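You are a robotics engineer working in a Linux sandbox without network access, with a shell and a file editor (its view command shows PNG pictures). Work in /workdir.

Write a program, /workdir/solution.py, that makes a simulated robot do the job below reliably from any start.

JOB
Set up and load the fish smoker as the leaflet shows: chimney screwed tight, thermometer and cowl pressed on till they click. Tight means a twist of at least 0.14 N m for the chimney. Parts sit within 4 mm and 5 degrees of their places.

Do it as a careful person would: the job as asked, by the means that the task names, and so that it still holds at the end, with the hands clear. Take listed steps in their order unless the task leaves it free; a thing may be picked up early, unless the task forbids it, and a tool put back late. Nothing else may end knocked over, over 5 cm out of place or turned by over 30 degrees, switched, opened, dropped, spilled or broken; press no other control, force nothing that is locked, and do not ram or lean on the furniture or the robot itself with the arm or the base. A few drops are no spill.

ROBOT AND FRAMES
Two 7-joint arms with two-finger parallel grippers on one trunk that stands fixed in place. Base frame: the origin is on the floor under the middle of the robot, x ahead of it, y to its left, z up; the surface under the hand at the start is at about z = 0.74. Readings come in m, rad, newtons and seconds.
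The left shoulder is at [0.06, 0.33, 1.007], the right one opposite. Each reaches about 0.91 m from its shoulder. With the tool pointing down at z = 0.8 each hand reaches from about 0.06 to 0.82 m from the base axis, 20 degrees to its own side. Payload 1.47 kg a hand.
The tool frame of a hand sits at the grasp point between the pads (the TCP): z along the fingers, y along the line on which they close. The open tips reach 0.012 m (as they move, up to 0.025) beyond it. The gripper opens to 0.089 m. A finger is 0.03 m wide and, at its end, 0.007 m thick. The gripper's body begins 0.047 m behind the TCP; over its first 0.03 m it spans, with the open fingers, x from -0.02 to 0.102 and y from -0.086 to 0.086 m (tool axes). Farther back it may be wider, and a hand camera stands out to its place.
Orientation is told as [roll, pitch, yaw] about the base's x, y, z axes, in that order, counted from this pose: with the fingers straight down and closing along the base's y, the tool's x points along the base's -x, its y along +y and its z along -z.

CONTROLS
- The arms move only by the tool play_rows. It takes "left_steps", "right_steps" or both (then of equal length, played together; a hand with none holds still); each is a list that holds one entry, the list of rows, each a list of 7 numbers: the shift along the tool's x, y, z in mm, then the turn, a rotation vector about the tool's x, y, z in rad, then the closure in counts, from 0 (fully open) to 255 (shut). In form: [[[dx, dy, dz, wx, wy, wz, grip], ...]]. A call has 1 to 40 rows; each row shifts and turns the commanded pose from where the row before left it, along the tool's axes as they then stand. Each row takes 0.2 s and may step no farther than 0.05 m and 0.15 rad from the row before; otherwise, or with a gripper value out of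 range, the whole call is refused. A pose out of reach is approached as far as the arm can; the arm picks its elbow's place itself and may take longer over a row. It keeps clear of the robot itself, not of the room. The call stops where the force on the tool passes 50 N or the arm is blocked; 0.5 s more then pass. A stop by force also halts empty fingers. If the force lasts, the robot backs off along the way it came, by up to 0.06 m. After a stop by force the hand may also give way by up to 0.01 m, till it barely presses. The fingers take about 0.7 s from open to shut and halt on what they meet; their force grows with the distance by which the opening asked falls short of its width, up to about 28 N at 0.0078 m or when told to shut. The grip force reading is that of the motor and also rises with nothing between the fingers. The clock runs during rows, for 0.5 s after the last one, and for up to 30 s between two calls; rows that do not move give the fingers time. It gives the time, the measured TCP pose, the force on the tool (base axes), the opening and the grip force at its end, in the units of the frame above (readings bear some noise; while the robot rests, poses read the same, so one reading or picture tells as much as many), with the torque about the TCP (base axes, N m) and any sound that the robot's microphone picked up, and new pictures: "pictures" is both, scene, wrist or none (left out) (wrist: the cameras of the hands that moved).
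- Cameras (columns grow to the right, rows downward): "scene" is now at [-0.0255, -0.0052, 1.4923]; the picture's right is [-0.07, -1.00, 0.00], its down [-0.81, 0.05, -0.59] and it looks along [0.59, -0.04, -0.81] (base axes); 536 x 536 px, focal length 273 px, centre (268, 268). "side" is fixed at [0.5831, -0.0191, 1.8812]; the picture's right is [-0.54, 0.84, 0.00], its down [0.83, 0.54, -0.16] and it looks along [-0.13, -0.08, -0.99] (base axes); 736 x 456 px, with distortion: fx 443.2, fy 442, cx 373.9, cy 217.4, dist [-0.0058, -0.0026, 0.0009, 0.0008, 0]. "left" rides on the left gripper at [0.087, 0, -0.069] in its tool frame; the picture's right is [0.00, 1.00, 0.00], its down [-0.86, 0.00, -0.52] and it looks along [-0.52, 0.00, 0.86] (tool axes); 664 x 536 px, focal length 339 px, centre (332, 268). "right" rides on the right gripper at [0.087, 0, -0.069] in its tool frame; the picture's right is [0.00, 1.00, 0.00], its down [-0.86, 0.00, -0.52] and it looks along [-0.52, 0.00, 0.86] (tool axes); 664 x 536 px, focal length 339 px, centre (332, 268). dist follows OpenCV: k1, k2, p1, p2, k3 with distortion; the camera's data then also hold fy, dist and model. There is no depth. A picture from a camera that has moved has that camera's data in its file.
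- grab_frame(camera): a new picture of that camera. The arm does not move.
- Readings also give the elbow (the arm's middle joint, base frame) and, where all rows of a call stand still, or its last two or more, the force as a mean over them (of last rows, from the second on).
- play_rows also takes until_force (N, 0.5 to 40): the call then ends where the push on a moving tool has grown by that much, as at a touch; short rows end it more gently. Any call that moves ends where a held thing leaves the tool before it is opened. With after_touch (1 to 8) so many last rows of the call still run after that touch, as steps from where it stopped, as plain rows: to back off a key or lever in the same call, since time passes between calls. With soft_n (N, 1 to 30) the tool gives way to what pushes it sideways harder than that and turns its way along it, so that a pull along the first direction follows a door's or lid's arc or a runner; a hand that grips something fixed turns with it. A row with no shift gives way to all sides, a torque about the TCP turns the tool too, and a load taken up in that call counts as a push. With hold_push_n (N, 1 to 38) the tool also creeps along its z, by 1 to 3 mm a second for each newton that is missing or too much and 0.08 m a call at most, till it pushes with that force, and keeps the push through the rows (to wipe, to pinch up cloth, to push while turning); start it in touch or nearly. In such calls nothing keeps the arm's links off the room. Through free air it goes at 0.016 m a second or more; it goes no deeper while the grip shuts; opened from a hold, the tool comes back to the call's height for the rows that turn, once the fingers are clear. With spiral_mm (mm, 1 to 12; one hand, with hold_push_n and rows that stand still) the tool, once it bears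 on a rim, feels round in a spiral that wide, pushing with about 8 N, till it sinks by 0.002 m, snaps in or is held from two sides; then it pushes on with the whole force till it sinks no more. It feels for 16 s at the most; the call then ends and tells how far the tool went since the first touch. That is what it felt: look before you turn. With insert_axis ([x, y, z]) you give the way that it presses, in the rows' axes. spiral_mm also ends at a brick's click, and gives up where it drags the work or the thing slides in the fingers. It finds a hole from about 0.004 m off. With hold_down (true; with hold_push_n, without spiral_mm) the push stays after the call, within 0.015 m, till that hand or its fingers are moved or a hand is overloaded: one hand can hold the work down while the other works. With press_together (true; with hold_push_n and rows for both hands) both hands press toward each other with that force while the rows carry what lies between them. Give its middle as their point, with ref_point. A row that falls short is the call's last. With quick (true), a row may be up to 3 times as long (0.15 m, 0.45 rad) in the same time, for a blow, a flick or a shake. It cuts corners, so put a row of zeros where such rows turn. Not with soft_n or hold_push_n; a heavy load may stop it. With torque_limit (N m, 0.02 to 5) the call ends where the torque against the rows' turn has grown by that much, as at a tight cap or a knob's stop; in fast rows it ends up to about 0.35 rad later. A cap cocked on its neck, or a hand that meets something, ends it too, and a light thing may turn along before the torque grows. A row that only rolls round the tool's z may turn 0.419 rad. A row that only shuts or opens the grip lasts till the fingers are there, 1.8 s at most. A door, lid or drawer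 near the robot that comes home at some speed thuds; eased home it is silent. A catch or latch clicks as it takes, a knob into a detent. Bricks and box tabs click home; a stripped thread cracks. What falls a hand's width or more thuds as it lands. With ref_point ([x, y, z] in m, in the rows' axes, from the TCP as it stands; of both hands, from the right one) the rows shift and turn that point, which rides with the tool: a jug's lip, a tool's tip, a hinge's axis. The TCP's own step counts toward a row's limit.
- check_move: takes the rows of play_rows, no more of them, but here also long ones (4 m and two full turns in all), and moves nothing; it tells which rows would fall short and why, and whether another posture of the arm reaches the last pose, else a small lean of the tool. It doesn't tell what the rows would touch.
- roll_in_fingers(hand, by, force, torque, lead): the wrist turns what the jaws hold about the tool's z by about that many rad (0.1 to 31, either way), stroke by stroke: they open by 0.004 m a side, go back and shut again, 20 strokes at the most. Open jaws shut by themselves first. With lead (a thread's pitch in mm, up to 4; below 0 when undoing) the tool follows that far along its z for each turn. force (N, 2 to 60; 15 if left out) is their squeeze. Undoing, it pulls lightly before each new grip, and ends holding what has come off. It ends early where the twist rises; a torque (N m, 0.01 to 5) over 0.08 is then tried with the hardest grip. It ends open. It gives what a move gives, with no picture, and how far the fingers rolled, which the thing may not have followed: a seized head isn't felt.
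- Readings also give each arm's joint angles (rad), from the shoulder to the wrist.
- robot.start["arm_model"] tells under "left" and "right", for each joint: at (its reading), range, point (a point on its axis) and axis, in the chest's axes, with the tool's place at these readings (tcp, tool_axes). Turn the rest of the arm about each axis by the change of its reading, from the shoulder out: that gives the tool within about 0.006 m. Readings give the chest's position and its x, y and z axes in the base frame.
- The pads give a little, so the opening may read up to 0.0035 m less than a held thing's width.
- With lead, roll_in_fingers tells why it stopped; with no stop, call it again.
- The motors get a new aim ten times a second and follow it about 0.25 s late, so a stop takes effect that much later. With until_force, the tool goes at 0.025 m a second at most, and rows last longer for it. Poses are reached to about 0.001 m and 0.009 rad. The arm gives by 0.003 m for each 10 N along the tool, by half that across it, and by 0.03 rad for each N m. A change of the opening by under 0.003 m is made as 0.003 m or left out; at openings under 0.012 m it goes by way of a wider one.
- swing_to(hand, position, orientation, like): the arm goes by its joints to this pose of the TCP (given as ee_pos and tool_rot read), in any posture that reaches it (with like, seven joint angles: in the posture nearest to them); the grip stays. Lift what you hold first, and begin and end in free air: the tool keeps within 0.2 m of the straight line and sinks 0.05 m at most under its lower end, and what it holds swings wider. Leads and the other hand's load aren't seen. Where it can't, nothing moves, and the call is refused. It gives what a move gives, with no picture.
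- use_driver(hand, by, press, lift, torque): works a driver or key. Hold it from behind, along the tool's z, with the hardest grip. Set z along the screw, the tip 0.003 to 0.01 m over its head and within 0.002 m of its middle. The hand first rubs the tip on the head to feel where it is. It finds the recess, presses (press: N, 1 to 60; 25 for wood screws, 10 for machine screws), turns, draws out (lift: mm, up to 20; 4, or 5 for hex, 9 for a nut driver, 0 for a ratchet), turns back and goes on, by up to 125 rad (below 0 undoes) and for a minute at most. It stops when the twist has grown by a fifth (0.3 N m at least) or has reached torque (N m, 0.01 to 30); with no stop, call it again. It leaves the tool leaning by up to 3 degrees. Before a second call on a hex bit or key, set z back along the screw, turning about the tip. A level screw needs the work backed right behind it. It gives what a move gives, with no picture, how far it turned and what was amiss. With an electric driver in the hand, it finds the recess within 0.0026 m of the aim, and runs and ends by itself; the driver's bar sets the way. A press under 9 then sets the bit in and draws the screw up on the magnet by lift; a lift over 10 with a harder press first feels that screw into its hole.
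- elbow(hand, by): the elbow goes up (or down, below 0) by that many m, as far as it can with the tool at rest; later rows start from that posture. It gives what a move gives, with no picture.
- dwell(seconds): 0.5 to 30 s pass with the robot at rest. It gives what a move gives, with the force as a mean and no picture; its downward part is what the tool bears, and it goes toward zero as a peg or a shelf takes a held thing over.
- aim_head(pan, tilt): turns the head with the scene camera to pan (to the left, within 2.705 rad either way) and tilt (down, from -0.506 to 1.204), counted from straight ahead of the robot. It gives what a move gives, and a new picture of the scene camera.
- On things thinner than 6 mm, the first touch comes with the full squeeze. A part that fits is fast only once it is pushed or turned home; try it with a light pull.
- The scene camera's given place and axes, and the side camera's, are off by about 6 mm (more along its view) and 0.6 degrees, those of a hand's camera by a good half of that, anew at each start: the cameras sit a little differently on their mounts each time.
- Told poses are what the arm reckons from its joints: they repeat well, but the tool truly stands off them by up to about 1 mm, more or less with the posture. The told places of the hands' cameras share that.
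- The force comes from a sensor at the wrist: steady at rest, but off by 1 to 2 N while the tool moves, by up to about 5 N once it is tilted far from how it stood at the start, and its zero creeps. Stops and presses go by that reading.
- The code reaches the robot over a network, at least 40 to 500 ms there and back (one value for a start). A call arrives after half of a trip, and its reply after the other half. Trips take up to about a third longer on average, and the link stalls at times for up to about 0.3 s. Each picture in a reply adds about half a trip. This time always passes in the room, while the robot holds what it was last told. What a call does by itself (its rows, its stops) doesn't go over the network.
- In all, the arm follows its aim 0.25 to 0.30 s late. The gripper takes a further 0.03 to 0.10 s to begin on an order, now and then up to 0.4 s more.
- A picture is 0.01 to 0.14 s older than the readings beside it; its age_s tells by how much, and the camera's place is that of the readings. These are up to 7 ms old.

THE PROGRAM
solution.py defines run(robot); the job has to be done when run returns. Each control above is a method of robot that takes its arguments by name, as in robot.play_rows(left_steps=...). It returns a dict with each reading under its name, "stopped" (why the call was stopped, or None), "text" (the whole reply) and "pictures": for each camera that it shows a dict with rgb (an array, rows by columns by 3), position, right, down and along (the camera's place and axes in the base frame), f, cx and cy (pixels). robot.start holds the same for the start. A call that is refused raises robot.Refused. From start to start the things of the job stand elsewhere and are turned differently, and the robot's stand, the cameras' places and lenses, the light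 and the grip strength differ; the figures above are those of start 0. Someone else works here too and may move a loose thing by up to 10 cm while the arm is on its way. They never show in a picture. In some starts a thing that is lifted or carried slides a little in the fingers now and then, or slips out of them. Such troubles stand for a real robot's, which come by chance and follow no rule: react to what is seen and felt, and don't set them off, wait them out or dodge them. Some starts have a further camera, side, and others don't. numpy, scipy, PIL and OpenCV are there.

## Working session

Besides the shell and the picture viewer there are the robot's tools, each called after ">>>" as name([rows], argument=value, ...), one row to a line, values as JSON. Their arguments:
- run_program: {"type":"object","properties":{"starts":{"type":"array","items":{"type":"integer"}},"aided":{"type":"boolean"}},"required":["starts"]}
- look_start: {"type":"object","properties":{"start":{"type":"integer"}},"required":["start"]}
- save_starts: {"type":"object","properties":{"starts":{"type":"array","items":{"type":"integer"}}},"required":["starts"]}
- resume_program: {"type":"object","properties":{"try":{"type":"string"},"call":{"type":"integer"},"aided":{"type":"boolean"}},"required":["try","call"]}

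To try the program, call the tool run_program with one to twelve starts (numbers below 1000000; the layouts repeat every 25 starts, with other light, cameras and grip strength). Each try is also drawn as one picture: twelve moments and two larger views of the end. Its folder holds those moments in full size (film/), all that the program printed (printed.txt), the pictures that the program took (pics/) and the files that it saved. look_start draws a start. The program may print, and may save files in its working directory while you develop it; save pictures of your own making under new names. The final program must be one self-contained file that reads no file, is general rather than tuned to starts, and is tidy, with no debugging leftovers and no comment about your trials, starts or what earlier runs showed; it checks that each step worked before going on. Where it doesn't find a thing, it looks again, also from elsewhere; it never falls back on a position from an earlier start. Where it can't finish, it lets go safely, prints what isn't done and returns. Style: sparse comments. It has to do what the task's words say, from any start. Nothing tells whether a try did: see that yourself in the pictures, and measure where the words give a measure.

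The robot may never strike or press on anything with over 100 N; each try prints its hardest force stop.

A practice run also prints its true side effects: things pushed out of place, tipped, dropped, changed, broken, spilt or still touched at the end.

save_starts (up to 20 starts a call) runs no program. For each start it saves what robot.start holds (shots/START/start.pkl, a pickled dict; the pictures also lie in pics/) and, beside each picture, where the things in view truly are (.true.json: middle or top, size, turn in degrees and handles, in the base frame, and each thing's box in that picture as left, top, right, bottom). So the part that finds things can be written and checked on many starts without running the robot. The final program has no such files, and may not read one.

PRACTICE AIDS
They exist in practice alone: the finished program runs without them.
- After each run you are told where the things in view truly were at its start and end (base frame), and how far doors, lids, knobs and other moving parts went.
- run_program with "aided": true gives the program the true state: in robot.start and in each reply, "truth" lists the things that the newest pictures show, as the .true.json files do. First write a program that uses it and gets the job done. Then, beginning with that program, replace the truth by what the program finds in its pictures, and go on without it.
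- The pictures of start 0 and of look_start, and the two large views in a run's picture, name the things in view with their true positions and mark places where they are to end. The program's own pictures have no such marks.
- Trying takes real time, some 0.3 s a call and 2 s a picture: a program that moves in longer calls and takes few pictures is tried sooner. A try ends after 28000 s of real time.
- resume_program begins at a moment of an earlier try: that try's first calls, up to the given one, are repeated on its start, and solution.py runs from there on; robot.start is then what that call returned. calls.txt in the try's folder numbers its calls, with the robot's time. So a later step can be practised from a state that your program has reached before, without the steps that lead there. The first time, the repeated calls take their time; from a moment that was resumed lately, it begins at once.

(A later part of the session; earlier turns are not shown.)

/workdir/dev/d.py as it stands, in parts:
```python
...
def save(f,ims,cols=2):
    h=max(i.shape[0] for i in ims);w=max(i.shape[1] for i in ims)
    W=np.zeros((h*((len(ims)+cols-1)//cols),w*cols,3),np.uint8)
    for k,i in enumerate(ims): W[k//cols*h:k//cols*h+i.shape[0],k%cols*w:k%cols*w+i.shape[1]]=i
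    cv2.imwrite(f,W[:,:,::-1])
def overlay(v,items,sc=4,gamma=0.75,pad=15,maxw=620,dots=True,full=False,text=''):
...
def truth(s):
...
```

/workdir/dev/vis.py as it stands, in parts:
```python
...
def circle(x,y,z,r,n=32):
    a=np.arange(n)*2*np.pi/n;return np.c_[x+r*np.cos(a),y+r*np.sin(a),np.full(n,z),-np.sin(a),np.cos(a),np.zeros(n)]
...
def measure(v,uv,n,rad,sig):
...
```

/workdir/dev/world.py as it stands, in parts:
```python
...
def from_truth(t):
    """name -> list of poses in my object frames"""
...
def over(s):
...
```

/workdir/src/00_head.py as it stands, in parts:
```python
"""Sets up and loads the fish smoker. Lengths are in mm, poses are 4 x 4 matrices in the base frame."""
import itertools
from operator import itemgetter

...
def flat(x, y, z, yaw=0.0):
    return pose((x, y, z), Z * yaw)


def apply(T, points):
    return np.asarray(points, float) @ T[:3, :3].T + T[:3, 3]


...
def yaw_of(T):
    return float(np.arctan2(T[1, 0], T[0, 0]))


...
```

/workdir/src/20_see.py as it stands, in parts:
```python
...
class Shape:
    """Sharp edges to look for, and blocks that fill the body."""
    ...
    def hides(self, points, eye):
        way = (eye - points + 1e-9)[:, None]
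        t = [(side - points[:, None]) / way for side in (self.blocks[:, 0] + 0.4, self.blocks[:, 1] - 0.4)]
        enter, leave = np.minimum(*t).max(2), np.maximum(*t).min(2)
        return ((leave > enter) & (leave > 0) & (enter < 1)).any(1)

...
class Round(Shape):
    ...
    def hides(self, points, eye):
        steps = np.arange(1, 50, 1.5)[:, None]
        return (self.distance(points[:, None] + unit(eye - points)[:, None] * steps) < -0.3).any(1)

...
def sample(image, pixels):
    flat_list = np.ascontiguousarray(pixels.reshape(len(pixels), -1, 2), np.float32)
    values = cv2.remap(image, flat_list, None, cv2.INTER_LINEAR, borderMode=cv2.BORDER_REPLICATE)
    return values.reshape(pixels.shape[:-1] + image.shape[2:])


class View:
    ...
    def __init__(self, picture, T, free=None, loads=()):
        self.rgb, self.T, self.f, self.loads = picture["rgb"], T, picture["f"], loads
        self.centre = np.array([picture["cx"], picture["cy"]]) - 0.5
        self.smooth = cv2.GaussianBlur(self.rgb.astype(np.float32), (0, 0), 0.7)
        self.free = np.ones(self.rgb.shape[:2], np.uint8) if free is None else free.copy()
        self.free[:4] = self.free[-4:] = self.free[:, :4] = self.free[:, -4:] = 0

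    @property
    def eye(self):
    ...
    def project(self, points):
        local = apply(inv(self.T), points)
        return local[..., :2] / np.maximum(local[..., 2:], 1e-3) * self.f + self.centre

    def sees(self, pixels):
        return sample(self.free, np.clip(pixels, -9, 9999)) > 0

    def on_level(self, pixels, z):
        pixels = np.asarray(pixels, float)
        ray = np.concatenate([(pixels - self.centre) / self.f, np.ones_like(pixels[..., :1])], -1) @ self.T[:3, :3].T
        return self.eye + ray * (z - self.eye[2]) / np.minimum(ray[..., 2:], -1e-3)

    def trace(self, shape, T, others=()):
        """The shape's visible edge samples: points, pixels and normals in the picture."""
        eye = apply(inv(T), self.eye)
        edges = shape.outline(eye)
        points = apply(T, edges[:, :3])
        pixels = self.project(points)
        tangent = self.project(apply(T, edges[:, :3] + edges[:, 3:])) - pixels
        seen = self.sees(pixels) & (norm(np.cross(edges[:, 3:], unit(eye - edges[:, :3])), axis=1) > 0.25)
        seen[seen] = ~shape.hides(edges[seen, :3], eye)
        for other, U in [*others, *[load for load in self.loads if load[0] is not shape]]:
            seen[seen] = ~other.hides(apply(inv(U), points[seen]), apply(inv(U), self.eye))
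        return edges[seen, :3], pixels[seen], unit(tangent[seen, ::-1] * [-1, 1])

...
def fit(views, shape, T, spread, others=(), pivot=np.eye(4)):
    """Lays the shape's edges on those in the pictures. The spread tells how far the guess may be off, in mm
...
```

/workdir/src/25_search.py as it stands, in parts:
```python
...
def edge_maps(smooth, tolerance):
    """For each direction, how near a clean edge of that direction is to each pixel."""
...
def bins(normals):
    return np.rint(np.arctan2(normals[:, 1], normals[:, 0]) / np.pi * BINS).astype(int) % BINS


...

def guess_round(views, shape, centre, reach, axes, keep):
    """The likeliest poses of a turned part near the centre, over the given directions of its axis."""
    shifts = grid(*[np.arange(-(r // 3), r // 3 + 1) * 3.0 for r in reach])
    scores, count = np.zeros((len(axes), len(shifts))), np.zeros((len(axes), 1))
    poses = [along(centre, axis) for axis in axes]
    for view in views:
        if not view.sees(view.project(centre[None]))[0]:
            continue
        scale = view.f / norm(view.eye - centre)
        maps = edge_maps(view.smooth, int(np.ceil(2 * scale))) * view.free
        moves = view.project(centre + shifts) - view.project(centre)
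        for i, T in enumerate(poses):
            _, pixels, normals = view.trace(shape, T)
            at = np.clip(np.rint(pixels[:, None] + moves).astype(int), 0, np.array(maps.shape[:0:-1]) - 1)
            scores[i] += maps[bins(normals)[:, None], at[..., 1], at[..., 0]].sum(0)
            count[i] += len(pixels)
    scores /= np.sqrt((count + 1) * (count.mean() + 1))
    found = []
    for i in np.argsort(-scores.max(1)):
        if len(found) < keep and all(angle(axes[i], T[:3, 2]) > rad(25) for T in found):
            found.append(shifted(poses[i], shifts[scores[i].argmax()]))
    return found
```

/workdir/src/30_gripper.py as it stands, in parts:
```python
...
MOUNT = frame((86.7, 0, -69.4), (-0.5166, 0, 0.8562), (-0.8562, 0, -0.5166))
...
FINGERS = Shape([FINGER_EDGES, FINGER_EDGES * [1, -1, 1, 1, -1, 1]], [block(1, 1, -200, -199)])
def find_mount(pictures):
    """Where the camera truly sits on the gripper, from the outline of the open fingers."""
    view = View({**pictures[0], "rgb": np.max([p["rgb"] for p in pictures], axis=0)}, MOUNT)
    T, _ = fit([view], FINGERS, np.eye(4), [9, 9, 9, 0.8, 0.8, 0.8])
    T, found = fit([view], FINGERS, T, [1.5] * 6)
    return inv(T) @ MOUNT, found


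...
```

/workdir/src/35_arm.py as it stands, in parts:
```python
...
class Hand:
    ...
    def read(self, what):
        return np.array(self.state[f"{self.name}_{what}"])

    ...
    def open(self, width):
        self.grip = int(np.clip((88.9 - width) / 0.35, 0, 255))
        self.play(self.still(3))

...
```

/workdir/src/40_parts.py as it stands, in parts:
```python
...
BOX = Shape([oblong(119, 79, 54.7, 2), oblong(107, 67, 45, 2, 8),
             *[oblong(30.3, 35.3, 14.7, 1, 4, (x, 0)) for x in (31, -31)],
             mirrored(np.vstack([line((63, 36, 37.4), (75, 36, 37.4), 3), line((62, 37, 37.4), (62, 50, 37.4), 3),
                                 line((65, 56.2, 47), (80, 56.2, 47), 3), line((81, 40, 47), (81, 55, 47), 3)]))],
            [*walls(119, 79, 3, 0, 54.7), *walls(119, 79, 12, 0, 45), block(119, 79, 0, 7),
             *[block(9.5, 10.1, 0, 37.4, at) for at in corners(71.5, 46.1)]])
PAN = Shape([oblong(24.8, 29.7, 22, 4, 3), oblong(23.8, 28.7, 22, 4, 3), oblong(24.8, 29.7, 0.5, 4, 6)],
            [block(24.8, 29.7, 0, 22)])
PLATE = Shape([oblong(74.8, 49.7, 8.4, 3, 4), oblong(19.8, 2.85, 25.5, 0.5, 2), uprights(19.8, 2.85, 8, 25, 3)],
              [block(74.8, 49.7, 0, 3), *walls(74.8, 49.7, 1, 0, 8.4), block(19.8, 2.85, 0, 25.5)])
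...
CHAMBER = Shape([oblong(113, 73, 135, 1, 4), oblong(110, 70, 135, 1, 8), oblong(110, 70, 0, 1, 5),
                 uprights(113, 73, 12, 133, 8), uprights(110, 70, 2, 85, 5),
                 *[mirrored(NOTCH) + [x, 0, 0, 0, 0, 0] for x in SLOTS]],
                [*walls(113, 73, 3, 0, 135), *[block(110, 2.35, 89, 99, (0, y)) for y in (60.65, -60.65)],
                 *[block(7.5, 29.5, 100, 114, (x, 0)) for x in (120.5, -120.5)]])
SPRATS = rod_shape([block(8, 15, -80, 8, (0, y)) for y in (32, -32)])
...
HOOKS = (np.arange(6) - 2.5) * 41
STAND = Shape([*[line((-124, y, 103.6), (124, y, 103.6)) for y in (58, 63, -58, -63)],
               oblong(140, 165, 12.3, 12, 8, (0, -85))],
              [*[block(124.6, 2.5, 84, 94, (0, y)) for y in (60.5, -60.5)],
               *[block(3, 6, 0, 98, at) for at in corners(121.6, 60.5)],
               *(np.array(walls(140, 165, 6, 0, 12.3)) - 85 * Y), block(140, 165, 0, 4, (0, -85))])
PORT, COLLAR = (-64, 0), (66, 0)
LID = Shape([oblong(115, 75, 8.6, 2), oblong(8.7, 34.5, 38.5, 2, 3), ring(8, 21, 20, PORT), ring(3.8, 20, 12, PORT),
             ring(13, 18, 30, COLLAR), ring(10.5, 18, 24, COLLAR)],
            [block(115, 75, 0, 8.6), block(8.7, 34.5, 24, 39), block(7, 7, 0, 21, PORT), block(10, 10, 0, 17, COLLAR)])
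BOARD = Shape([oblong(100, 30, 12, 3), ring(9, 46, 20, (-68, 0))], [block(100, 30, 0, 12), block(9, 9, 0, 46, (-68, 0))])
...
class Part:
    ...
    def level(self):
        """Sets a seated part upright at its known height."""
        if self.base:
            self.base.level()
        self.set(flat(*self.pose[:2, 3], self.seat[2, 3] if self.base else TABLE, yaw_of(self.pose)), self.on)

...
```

View /tmp/a.png

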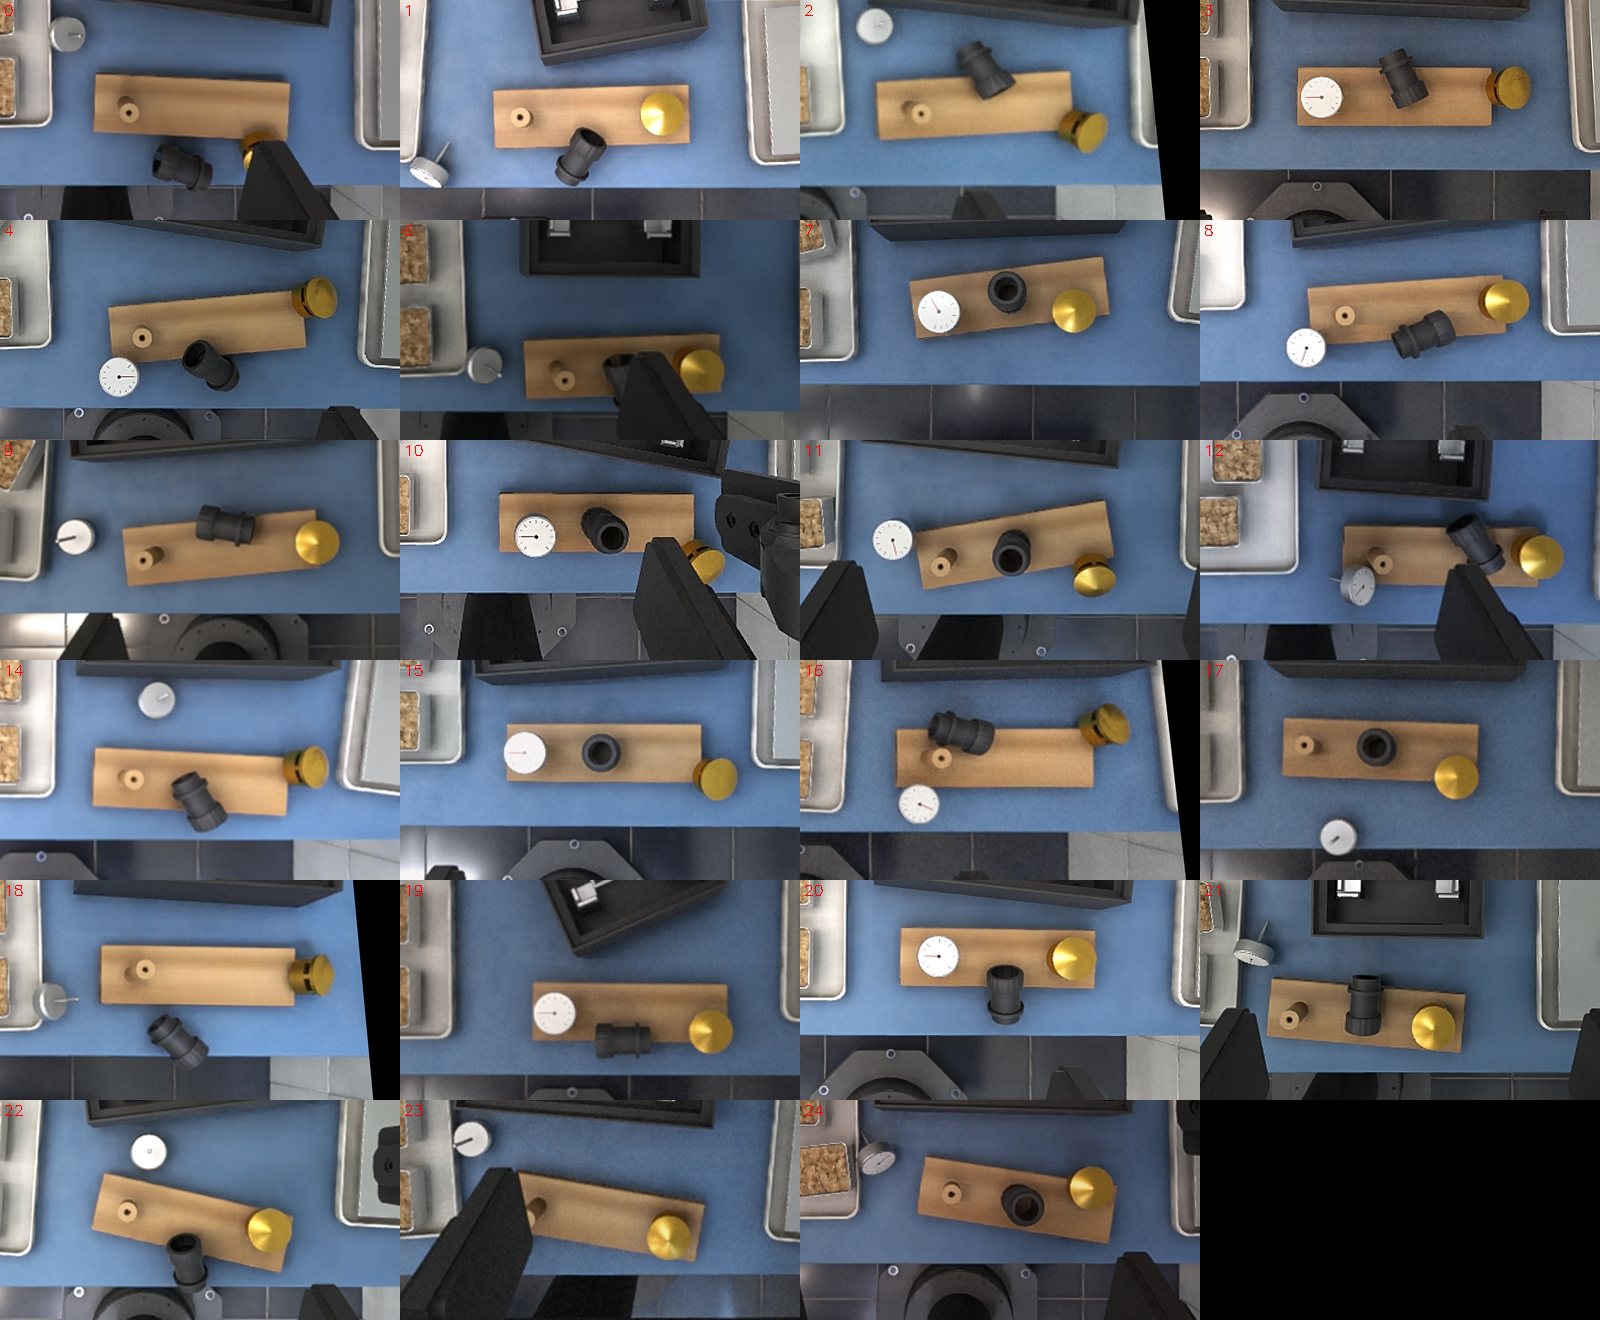

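```bash
cd /workdir && python - <<'E'
s=open('src/25_search.py').read()
a=s.index("def guess_round")
s=s[:a]+'''def summits(scores, keep, apart):
    """Row and column of the highest places that lie well apart."""
    scores, found = scores.astype(np.float32), []
    for _ in range(keep):
        found.append(np.unravel_index(scores.argmax(), scores.shape))
        cv2.circle(scores, (int(found[-1][1]), int(found[-1][0])), int(apart), -9, -1)
    return found


class Atlas:
    """The pictures redrawn as seen from straight above, on any level."""
    CELL = 1.5

    def __init__(self, views):
        self.views, self.levels = views, {}
        self.places = np.dstack(np.meshgrid(np.arange(180, 930, self.CELL), np.arange(-720, 560, self.CELL)))

    def mean(self, z, measure):
        total, count = 0, 0
        for view in self.views:
            pixels = view.project(np.dstack([self.places, np.full(self.places.shape[:2], z)]))
            seen = view.sees(pixels)
            total, count = total + measure(sample(view.smooth, pixels)) * seen, count + seen
        return (total / (count + 0.3)).astype(np.float32)

    def edges(self, z):
        z = round(z / 8) * 8
        if z not in self.levels:
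            maps = self.mean(z, lambda image: edge_maps(image, 3))[:, ::2, ::2]
            self.levels[z] = np.pad(maps, ((0, 0), (100, 100), (100, 100)))
        return self.levels[z]

    def guess_upright(self, shape, z, keep):
        """The likeliest poses of a part that stands on the given level."""
        edges = shape.edges[np.abs(shape.edges[:, 5]) < 0.1]
        edges = edges[~shape.hides(edges[:, :3], 500 * Z)]
        edges = edges[::1 + len(edges) // 110]
        places = self.places[::2, ::2]
        rows, columns = places.shape[:2]
        best, yaws = np.full((rows, columns), -99.0), np.zeros((rows, columns))
        for yaw in np.arange(-np.pi, np.pi, min(0.1, 4 / norm(edges[:, :2], axis=1).max())):
            T, score = flat(0, 0, 0, yaw), np.zeros((rows, columns), np.float32)
            cells = np.rint(apply(T, edges[:, :3])[:, :2] / (2 * self.CELL)).astype(int) + 100
            for (x, y), up, k in zip(cells, edges[:, 2], bins(apply(T, np.cross(edges[:, 3:], Z)))):
                score += self.edges(z + up)[k, y:y + rows, x:x + columns]
            yaws[score > best], best = yaw, np.maximum(best, score)
        return [flat(*places[at], z, yaws[at]) for at in summits(best, keep, 7)]

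    def blobs(self, colour, z, near, reach, keep):
        """Places and strengths of small patches of a colour."""
        image = self.mean(z, colour)
        patch = cv2.GaussianBlur(image, (0, 0), 6) - cv2.GaussianBlur(image, (0, 0), 17)
        patch[norm(self.places - near[:2], axis=2) > reach] = 0
        return [(np.r_[self.places[at], z], patch[at]) for at in summits(patch, keep, 17)]


def ramp(value, low, high):
    return np.clip((value - low) / (high - low), 0, 1)


def colourless(rgb):
    return ramp(np.abs(rgb[..., 0] - rgb[..., 2]) / (rgb[..., 1] + 30), 0.3, 0.15)


def black(rgb):
    return colourless(rgb) * ramp(rgb[..., 1], 100, 60)


def steel(rgb):
    return colourless(rgb) * ramp(rgb[..., 1], 60, 100)


def brass(rgb):
    return ramp((rgb[..., 1] - rgb[..., 2]) / (rgb[..., 0] + 10), 0.3, 0.45)


def orange(rgb):
    return ramp((rgb[..., 0] - rgb[..., 1]) / (rgb[..., 0] + 10), 0.1, 0.25)


'''+s[a:]
s=s.replace('''        maps = edge_maps(view.smooth, int(np.ceil(2 * scale))) * view.free
''','''        maps = view.edge_maps(int(np.ceil(2 * scale)))
''')
open('src/25_search.py','w').write(s)
s=open('src/20_see.py').read()
s=s.replace('''        self.free[:4] = self.free[-4:] = self.free[:, :4] = self.free[:, -4:] = 0
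''','''        self.free[:4] = self.free[-4:] = self.free[:, :4] = self.free[:, -4:] = 0
        self.edge_maps = functools.cache(lambda tolerance: edge_maps(self.smooth, tolerance) * self.free)
''')
s=s.replace('''        return local[..., :2] / np.maximum(local[..., 2:], 1e-3) * self.f + self.centre
''','''        return np.clip(local[..., :2] / np.maximum(local[..., 2:], 1e-3), -9, 9) * self.f + self.centre
''').replace("sample(self.free, np.clip(pixels, -9, 9999)) > 0","sample(self.free, pixels) > 0")
a=s.index("    def on_level");b=s.index("    def trace")
s=s[:a]+s[b:]
open('src/20_see.py','w').write(s)
s=open('src/00_head.py').read().replace("import itertools\n","import functools\nimport itertools\n");open('src/00_head.py','w').write(s)
s=open('src/30_gripper.py').read()
s=s.replace("[9, 9, 9, 0.8, 0.8, 0.8])","[6, 6, 15, 1, 1, 1], pivot=MOUNT)").replace("T, found = fit([view], FINGERS, T, [1.5] * 6)","T, found = fit([view], FINGERS, T, [1.5] * 6, pivot=MOUNT)")
open('src/30_gripper.py','w').write(s)
E
python -V; rm /tmp/over*.pkl; cd dev; cat > t1.py <<'E'
from world import *
for s in map(int,sys.argv[1:]):
    o=over(s)
    if not o: continue
    t0=time.time();A=Atlas(o['views']);P=from_truth(truth(s));R=P['sprat rod']+P['salmon rod'];c=np.mean([r[:3,3] for r in R],0);P['rod stand']=[flat(c[0],c[1],740,yaw_of(R[0]))]
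    out=f"{s:2d} {[round(m[1],2) for m in o['mounts'].values()]} "
    for n,S,z,sp in (('fire box',BOX,740,2),('rod stand',STAND,740,2),('smoke chamber',CHAMBER,744,3),('smoker lid',LID,744,3),('drip plate',PLATE,750,8),('wood chip pan',PAN,744,3),('fittings holder',BOARD,740,2)):
        F=[fit(o['views'],S,T,(6,6,sp,max(.5,sp*(sp>3)),max(.5,sp*(sp>3)),4)) for T in A.guess_upright(S,z,4)]
        out+=f"| {n.split()[-1]} "
        for T,sc in F:
            d=min([norm(T[:2,3]-U[:2,3]) for U in P.get(n,[])]+[999])
            out+=f"{sc*100:.0f}"+(f"*{d:.1f}" if d<15 else '')+' '
    print(out,round(time.time()-t0),flush=True)
E
python t1.py 0 2 4 6 8 10 12 14 16 18 20 22 24 > /tmp/o1.txt & python t1.py 1 3 7 9 11 15 17 19 21 23 >/tmp/o2.txt; wait; cat /tmp/o1.txt /tmp/o2.txt
```

```text
Python 3.13.15
 0 [0.83, 0.84] | box 56*2.3 34 34*14.2 31 | stand 43 39 34 54*2.1 | chamber 48*3.4 34 33 33 | lid 59*3.5 38 36 27 | plate 63*4.4 39 39 41 | pan 54*2.8 59*2.8 44 45 | holder 61 47 51 42  12
 2 [0.79, 0.85] | box 48*5.7 27 26 27 | stand 47 45 34 52*2.6 | chamber 57*4.9 38 36 30 | lid 58*4.7 37 37 27 | plate 52*4.2 41 31 26 | pan 50*4.3 52*2.4 46 38 | holder 38*1.3 41 29 31  11
 4 [0.8, 0.73] | box 51*1.6 30 29*12.9 18 | stand 39 61*2.6 35 32 | chamber 43*1.3 26 26 22 | lid 50*2.1 28 31 24 | plate 70*2.9 27 34 31 | pan 60*2.5 40 42 59*2.8 | holder 46 38 35 41  12
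 6 [0.79, 0.82] | box 57*0.4 33 34*14.1 34 | stand 45 37 46*1.0 31 | chamber 55*2.5 34 37 35 | lid 60*3.8 41 38 27 | plate 60*3.0 30 28 33 | pan 44 45 55*0.8 50*0.6 | holder 59*2.4 35 37 37  12
 8 [0.82, 0.79] | box 45*3.3 30 26 31*10.8 | stand 55*2.0 40 23 28 | chamber 46*2.2 30 29 28 | lid 48*1.9 31 29 35 | plate 63*1.1 36 51*12.3 32 | pan 58*1.8 56*1.2 42 43 | holder 32 35 34 33  12
10 [0.82, 0.87] | box 56*1.0 32 30 27 | stand 48 59*1.1 45 31 | chamber 57*2.7 38 34 35 | lid 56*2.2 36 28 36 | plate 67*2.6 33 48*12.6 30 | pan 66*1.0 63*0.6 44 46 | holder 46*0.4 34 32 31  13
12 [0.84, 0.82] | box 58*1.2 35 35 33 | stand 43 38 55*1.5 34 | chamber 52*0.9 33 38 25 | lid 61*1.5 41 38 34 | plate 67*2.5 33 39 31 | pan 37 41 62*0.8 59*2.3 | holder 55 39 35 41  12
14 [0.8, 0.83] | box 55*1.2 32 30 29 | stand 44*2.1 25 47 23 | chamber 57*1.3 33 35 23 | lid 61*1.7 39 26 38 | plate 52*4.2 33 28 27 | pan 59*1.8 55*1.7 41 42 | holder 57*0.7 41 37 41  11
16 [0.81, 0.79] | box 49*1.0 32*11.9 30 26 | stand 36 45 50*4.7 23 | chamber 56*1.7 33 33 28 | lid 60*2.5 39 26 28 | plate 50*5.8 40 34 33 | pan 48 47 49*2.4 48*2.5 | holder 39*2.9 33 36 33  11
18 [0.83, 0.8] | box 62*1.9 33 33 33 | stand 48 54*1.5 35 43 | chamber 59*2.4 28 33 33 | lid 65*2.2 42 39 28 | plate 59*3.0 31 33 41 | pan 62*2.7 59*2.4 46 41 | holder 71*2.4 57 54 52  11
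20 [0.84, 0.77] | box 59*1.7 32 33 29 | stand 46 61*1.2 27 36 | chamber 50*2.9 28 33 17 | lid 63*3.0 42 38 32 | plate 65*4.3 30 29 34 | pan 64*2.4 63*2.0 44 44 | holder 51*1.8 38 39 37  10
22 [0.85, 0.8] | box 53*2.7 29 22 26 | stand 62*2.2 46 39 32 | chamber 52*3.7 31 31 26 | lid 50*4.4 29 33 30 | plate 63*1.3 41 31 36 | pan 60*0.9 59*2.7 40 44 | holder 44*2.7 44 32 32  10
24 [0.84, 0.83] | box 63*2.1 35 36*14.3 35 | stand 40 37 55*2.0 31 | chamber 58*1.8 37 36 26 | lid 53*2.0 32 31 35 | plate 65*4.1 36 38 36 | pan 68*2.3 43 40 65*2.3 | holder 61*1.5 29 31 31  10
 1 [0.82, 0.83] | box 49*2.5 28 32 30 | stand 49 45 40 54*1.7 | chamber 53*3.6 33 30 25 | lid 61*2.7 37 38 31 | plate 59*3.8 38 37 34 | pan 53*4.3 52*4.4 47 46 | holder 47*3.7 39 30 42  12
 3 [0.81, 0.82] | box 47*2.7 28 24 27 | stand 46 46 49*4.7 33 | chamber 59*1.6 37 35 27 | lid 65*2.1 40 35 23 | plate 56*0.4 40 36 41 | pan 53*1.8 54*1.9 47 41 | holder 41*2.0 31 32 28  11
 7 [0.84, 0.82] | box 55*1.0 31 31 29 | stand 29 48*0.5 25 25 | chamber 47*1.9 25 22 21 | lid 54*2.3 38 28 31 | plate 68*1.2 37 32 34 | pan 59*2.2 62*0.6 41 44 | holder 48*1.4 37 35 35  12
 9 [0.84, 0.78] | box 61*2.3 34 35 33 | stand 47 64*1.7 42 43 | chamber 53*3.1 29 30 26 | lid 63*1.9 41 36 24 | plate 66*2.5 53*10.1 36 38 | pan 62*0.4 41 41 64*1.8 | holder 61*2.2 46 43 45  11
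11 [0.79, 0.85] | box 56*1.5 31 32 29 | stand 45 42 50*2.6 31 | chamber 57*1.5 36 38 32 | lid 63*1.0 41 26 36 | plate 63*2.7 33 40 39 | pan 60*2.4 64*1.1 40 44 | holder 52*1.0 45 39 36  12
15 [0.85, 0.81] | box 52*1.3 26 30 27 | stand 26 49*2.9 43 38 | chamber 52*1.7 30 36 21 | lid 59*2.9 37 34*14.6 32 | plate 60*3.5 31 30 29 | pan 62*2.7 62*2.2 45 44 | holder 41*1.8 43 43 44  11
17 [0.87, 0.76] | box 61*1.7 33 30 30 | stand 38 41 58*1.5 36 | chamber 51*0.7 31 34 20 | lid 62*0.9 41 39 25 | plate 66*2.1 34 32 29 | pan 68*1.5 68*1.6 45 42 | holder 66*1.4 47 53 44  11
19 [0.83, 0.79] | box 53*0.7 31 29 31 | stand 56*1.6 40 39 39 | chamber 43*1.9 26 26 18 | lid 55*2.2 40 31 35 | plate 64*3.8 43 39 33 | pan 62*2.6 65*2.4 41 44 | holder 41 43 36 47*1.9  12
21 [0.81, 0.81] | box 57*1.2 35 35 25 | stand 43 37 32 57*1.6 | chamber 58*2.2 37 42 37 | lid 60*2.5 37 31 24 | plate 62*3.1 35 31 36 | pan 43 44 61*1.6 58*1.2 | holder 49*2.2 37 38 36  12
23 [0.84, 0.82] | box 54*1.5 34 32 29 | stand 61*2.2 39 39 47 | chamber 51*1.3 31 35 30 | lid 51*1.8 36 34 26 | plate 67*0.5 32 32 34 | pan 41 38 60*0.9 58*2.7 | holder 55 45 32 30  12
```

```bash
cd /workdir && python - <<'E'
s=open('src/25_search.py').read()
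s=s.replace('''    def guess_upright(self, shape, z, keep):''','''    def guess_upright(self, shape, z, colour, keep):''')
s=s.replace('''        return [flat(*places[at], z, yaws[at])''','''        if colour:
            best *= cv2.GaussianBlur(self.mean(z + 15, colour), (0, 0), 9)[::2, ::2]
        return [flat(*places[at], z, yaws[at])''')
s=s.replace('''def orange(rgb):''','''def wood(rgb):
    return ramp((rgb[..., 0] - rgb[..., 2]) / (rgb[..., 0] + 10), 0.12, 0.28)


def orange(rgb):''')
open('src/25_search.py','w').write(s)
s=open('src/40_parts.py').read()
s=s.replace('''PORT, COLLAR = (-64''','''FULL_STAND = Shape([STAND.edges, *[SPRATS.edges[::3] + [x, 0, 98, 0, 0, 0] for x in HOOKS]], STAND.blocks)
PORT, COLLAR = (-64''')
open('src/40_parts.py','w').write(s)
E
cd dev; cat > t1.py <<'E'
from world import *
for s in map(int,sys.argv[1:]):
    o=over(s)
    if not o: continue
    t0=time.time();A=Atlas(o['views']);P=from_truth(truth(s));R=P['sprat rod']+P['salmon rod'];c=np.mean([r[:3,3] for r in R],0);P['rod stand']=[flat(c[0],c[1],740,yaw_of(R[0]))]
    out=f"{s:2d} "
    for n,S,z,sp,col in (('rod stand',FULL_STAND,740,2,None),('wood chip pan',PAN,744,3,wood),('fittings holder',BOARD,740,2,wood)):
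        F=[fit(o['views'],S,T,(6,6,sp,max(.5,sp*(sp>3)),max(.5,sp*(sp>3)),4)) for T in A.guess_upright(S,z,col,4)]
        out+=f"| {n.split()[-1]} "
        for T,sc in F:
            d=min([norm(T[:2,3]-U[:2,3]) for U in P.get(n,[])]+[999])
            out+=f"{sc*100:.0f}"+(f"*{d:.1f}" if d<15 else '')+' '
    near=P['fire box'][0][:3,3]-[185,0,0]
    for n,col in (('chimney',black),('thermometer',steel),('chimney cowl',brass)):
        out+=f"| {n.split()[-1][:5]} "
        for p,sc in A.blobs(col,765,near,230,4):
            d=norm(p[:2]-P[n][0][:2,3]);out+=f"{sc*100:.0f}"+(f"*{d:.0f}" if d<25 else '')+' '
    print(out,flush=True)
E
python t1.py 0 2 4 6 8 10 12 14 16 18 20 22 24 > /tmp/o1.txt & python t1.py 1 3 7 9 11 15 17 19 21 23 >/tmp/o2.txt; wait; cat /tmp/o1.txt /tmp/o2.txt
```

```text
 0 | stand 27 26 23 39*6.5 | pan 54*2.8 59*2.8 45 25 | holder 61 45 45 38 | chimn 40*19 36 30 30*11 | therm 42 37*4 32 30 | cowl 37*3 12 6 1 
 2 | stand 27 31 28 24 | pan 50*4.3 52*2.4 24 22 | holder 38*1.3 29 22 24 | chimn 40*7 34 31*19 30 | therm 42 38*2 32 28 | cowl 54*5 10 3 3 
 4 | stand 25 56*2.7 22 20 | pan 60*2.5 59*2.8 24 20 | holder 46 30 32 27 | chimn 50*9 38*16 35 34 | therm 49*5 42 34 32 | cowl 56*2 11 2 1*24 
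 6 | stand 29 28 26*9.5 26*11.1 | pan 55*0.8 50*0.6 45 44 | holder 41 59*2.4 33 46 | chimn 42*11 35 34 30*15 | therm 39*6 36 32 31 | cowl 55*1 15*25 9 6*25 
 8 | stand 45*2.4 25 18 21 | pan 58*1.8 56*1.2 28 22 | holder 32 26 42 22 | chimn 48*11 43*14 33 33 | therm 49*2 35 32 30 | cowl 55*3 10*23 7*23 3 
10 | stand 32 36*6.7 32 26 | pan 66*1.0 63*0.6 27 28 | holder 35 32 34 42 | chimn 52*2 32 32 28 | therm 42 38*13 33 30 | cowl 47*4 14 4*22 0 
12 | stand 29 28 25 19 | pan 62*0.8 59*2.3 31 30 | holder 55 40 39 33 | chimn 43*10 37*16 35 31 | therm 56*10 35 33 33 | cowl 52*5 10*22 9 3 
14 | stand 19 38*2.9 30 17 | pan 59*1.8 55*1.7 29 30 | holder 40 57*0.7 33 36 | chimn 38*11 37 32*16 29 | therm 47*2 40 33 32 | cowl 51*1 8 3*25 2 
16 | stand 43*4.6 24 30 18 | pan 48*2.5 49*2.4 21 16 | holder 39*2.9 30 25 27 | chimn 37*9 36*18 36 33 | therm 42*2 39 34 31 | cowl 54*0 8 3 1 
18 | stand 47*1.6 32 26 28 | pan 62*2.7 59*2.4 40 32 | holder 71*2.4 54 52 47 | chimn 35 33 32*17 28 | therm 39*14 37 33 32 | cowl 53*5 8 1*24 1*21 
20 | stand 41*3.1 28 19 33 | pan 64*2.4 63*2.0 40 31 | holder 51*1.8 40 39 35 | chimn 49*9 35 34*17 33 | therm 43 36*5 34 33 | cowl 57*2 16*24 5 4*24 
22 | stand 53*2.5 25 21 21 | pan 60*0.9 59*2.7 29 30 | holder 44*2.7 28 26 25 | chimn 48*13 40*14 35 35 | therm 53*1 40 32 32 | cowl 58*2 15*25 10 4*24 
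24 | stand 27 51*2.2 20 25 | pan 68*2.3 65*2.3 40 29 | holder 41 43 36 44 | chimn 49*3 34 31 26 | therm 43 41*13 35 35 | cowl 50*4 13*23 6*23 5 
 1 | stand 28 29 39*3.6 24 | pan 53*4.3 52*4.4 33 29 | holder 47*3.7 30 29 25 | chimn 35 33*17 32 27*13 | therm 35 33*12 31 31 | cowl 48*9 13*20 9*20 2 
 3 | stand 30 29 37*2.2 23 | pan 53*1.8 54*1.9 24 22 | holder 40*1.9 30 30 28 | chimn 46*8 37*18 34 31 | therm 40 33*6 32 31 | cowl 53*2 9 4*24 0 
 7 | stand 20 45*0.9 29 18 | pan 59*2.2 62*0.6 36 43*14.6 | holder 32 31 36 37 | chimn 51*1 35 33 28 | therm 43 35 35*2 32 | cowl 56*5 13*23 6*23 3 
 9 | stand 27 38*7.8 28 22 | pan 62*0.1 64*1.8 37 33 | holder 61*2.2 40 34 35 | chimn 51*10 47*17 36 34 | therm 45*6 38 34 33 | cowl 57*2 11 5 4 
11 | stand 30 24 28*12.4 21 | pan 64*1.1 60*2.4 37 33 | holder 35 32 30 30 | chimn 54*5 36 35 28 | therm 55*6 38 36 35 | cowl 45*2 12 2*24 1 
15 | stand 19 20 17 43*2.8 | pan 62*2.7 62*2.2 28 24 | holder 29 27 28 29 | chimn 55*1 36 32 28 | therm 41 39*2 33 33 | cowl 56*3 9 3*24 0*23 
17 | stand 21 27 23 18 | pan 68*1.6 68*1.5 45 31 | holder 48 42 66*1.4 46 | chimn 42*4 35 27 25 | therm 44*2 41 31 30 | cowl 58*2 10*24 3 3 
19 | stand 27 51*1.8 33 21 | pan 62*2.6 65*2.4 28 25 | holder 47*1.9 38*14.3 29 38 | chimn 47*6 41*20 37 35 | therm 42 38*5 36 34 | cowl 56*2 9 5*24 3*25 
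21 | stand 28 26 22 20 | pan 61*1.6 58*1.2 43 31 | holder 37 31 30 26 | chimn 49*12 46*14 36 35 | therm 43 34 34*12 31 | cowl 56*1 14*25 7 7 
23 | stand 48*4.2 27 51*4.5 30 | pan 58*2.7 60*0.9 43 34 | holder 55 45 48 44 | chimn 43*13 35 31 27 | therm 42 39*8 32 30 | cowl 50*3 11*24 10*22 6*24 
```

```bash
cd /workdir/dev; cat > t3.py <<'E'
from world import *
ims=[]
for s in (14,3,16):
    o=over(s);P=from_truth(truth(s));R=P['sprat rod']+P['salmon rod'];c=np.mean([r[:3,3] for r in R],0);T=flat(c[0],c[1],740,yaw_of(R[0]))
    T,sc=fit(o['views'],STAND,T,(4,4,1,.3,.3,2))
    ims+=[overlay(o['views'][k],[(STAND,T)],sc=2,maxw=520) for k in (0,1)]
save('/tmp/a.png',ims,3)
E
python t3.py
```

```text
(no output)
```

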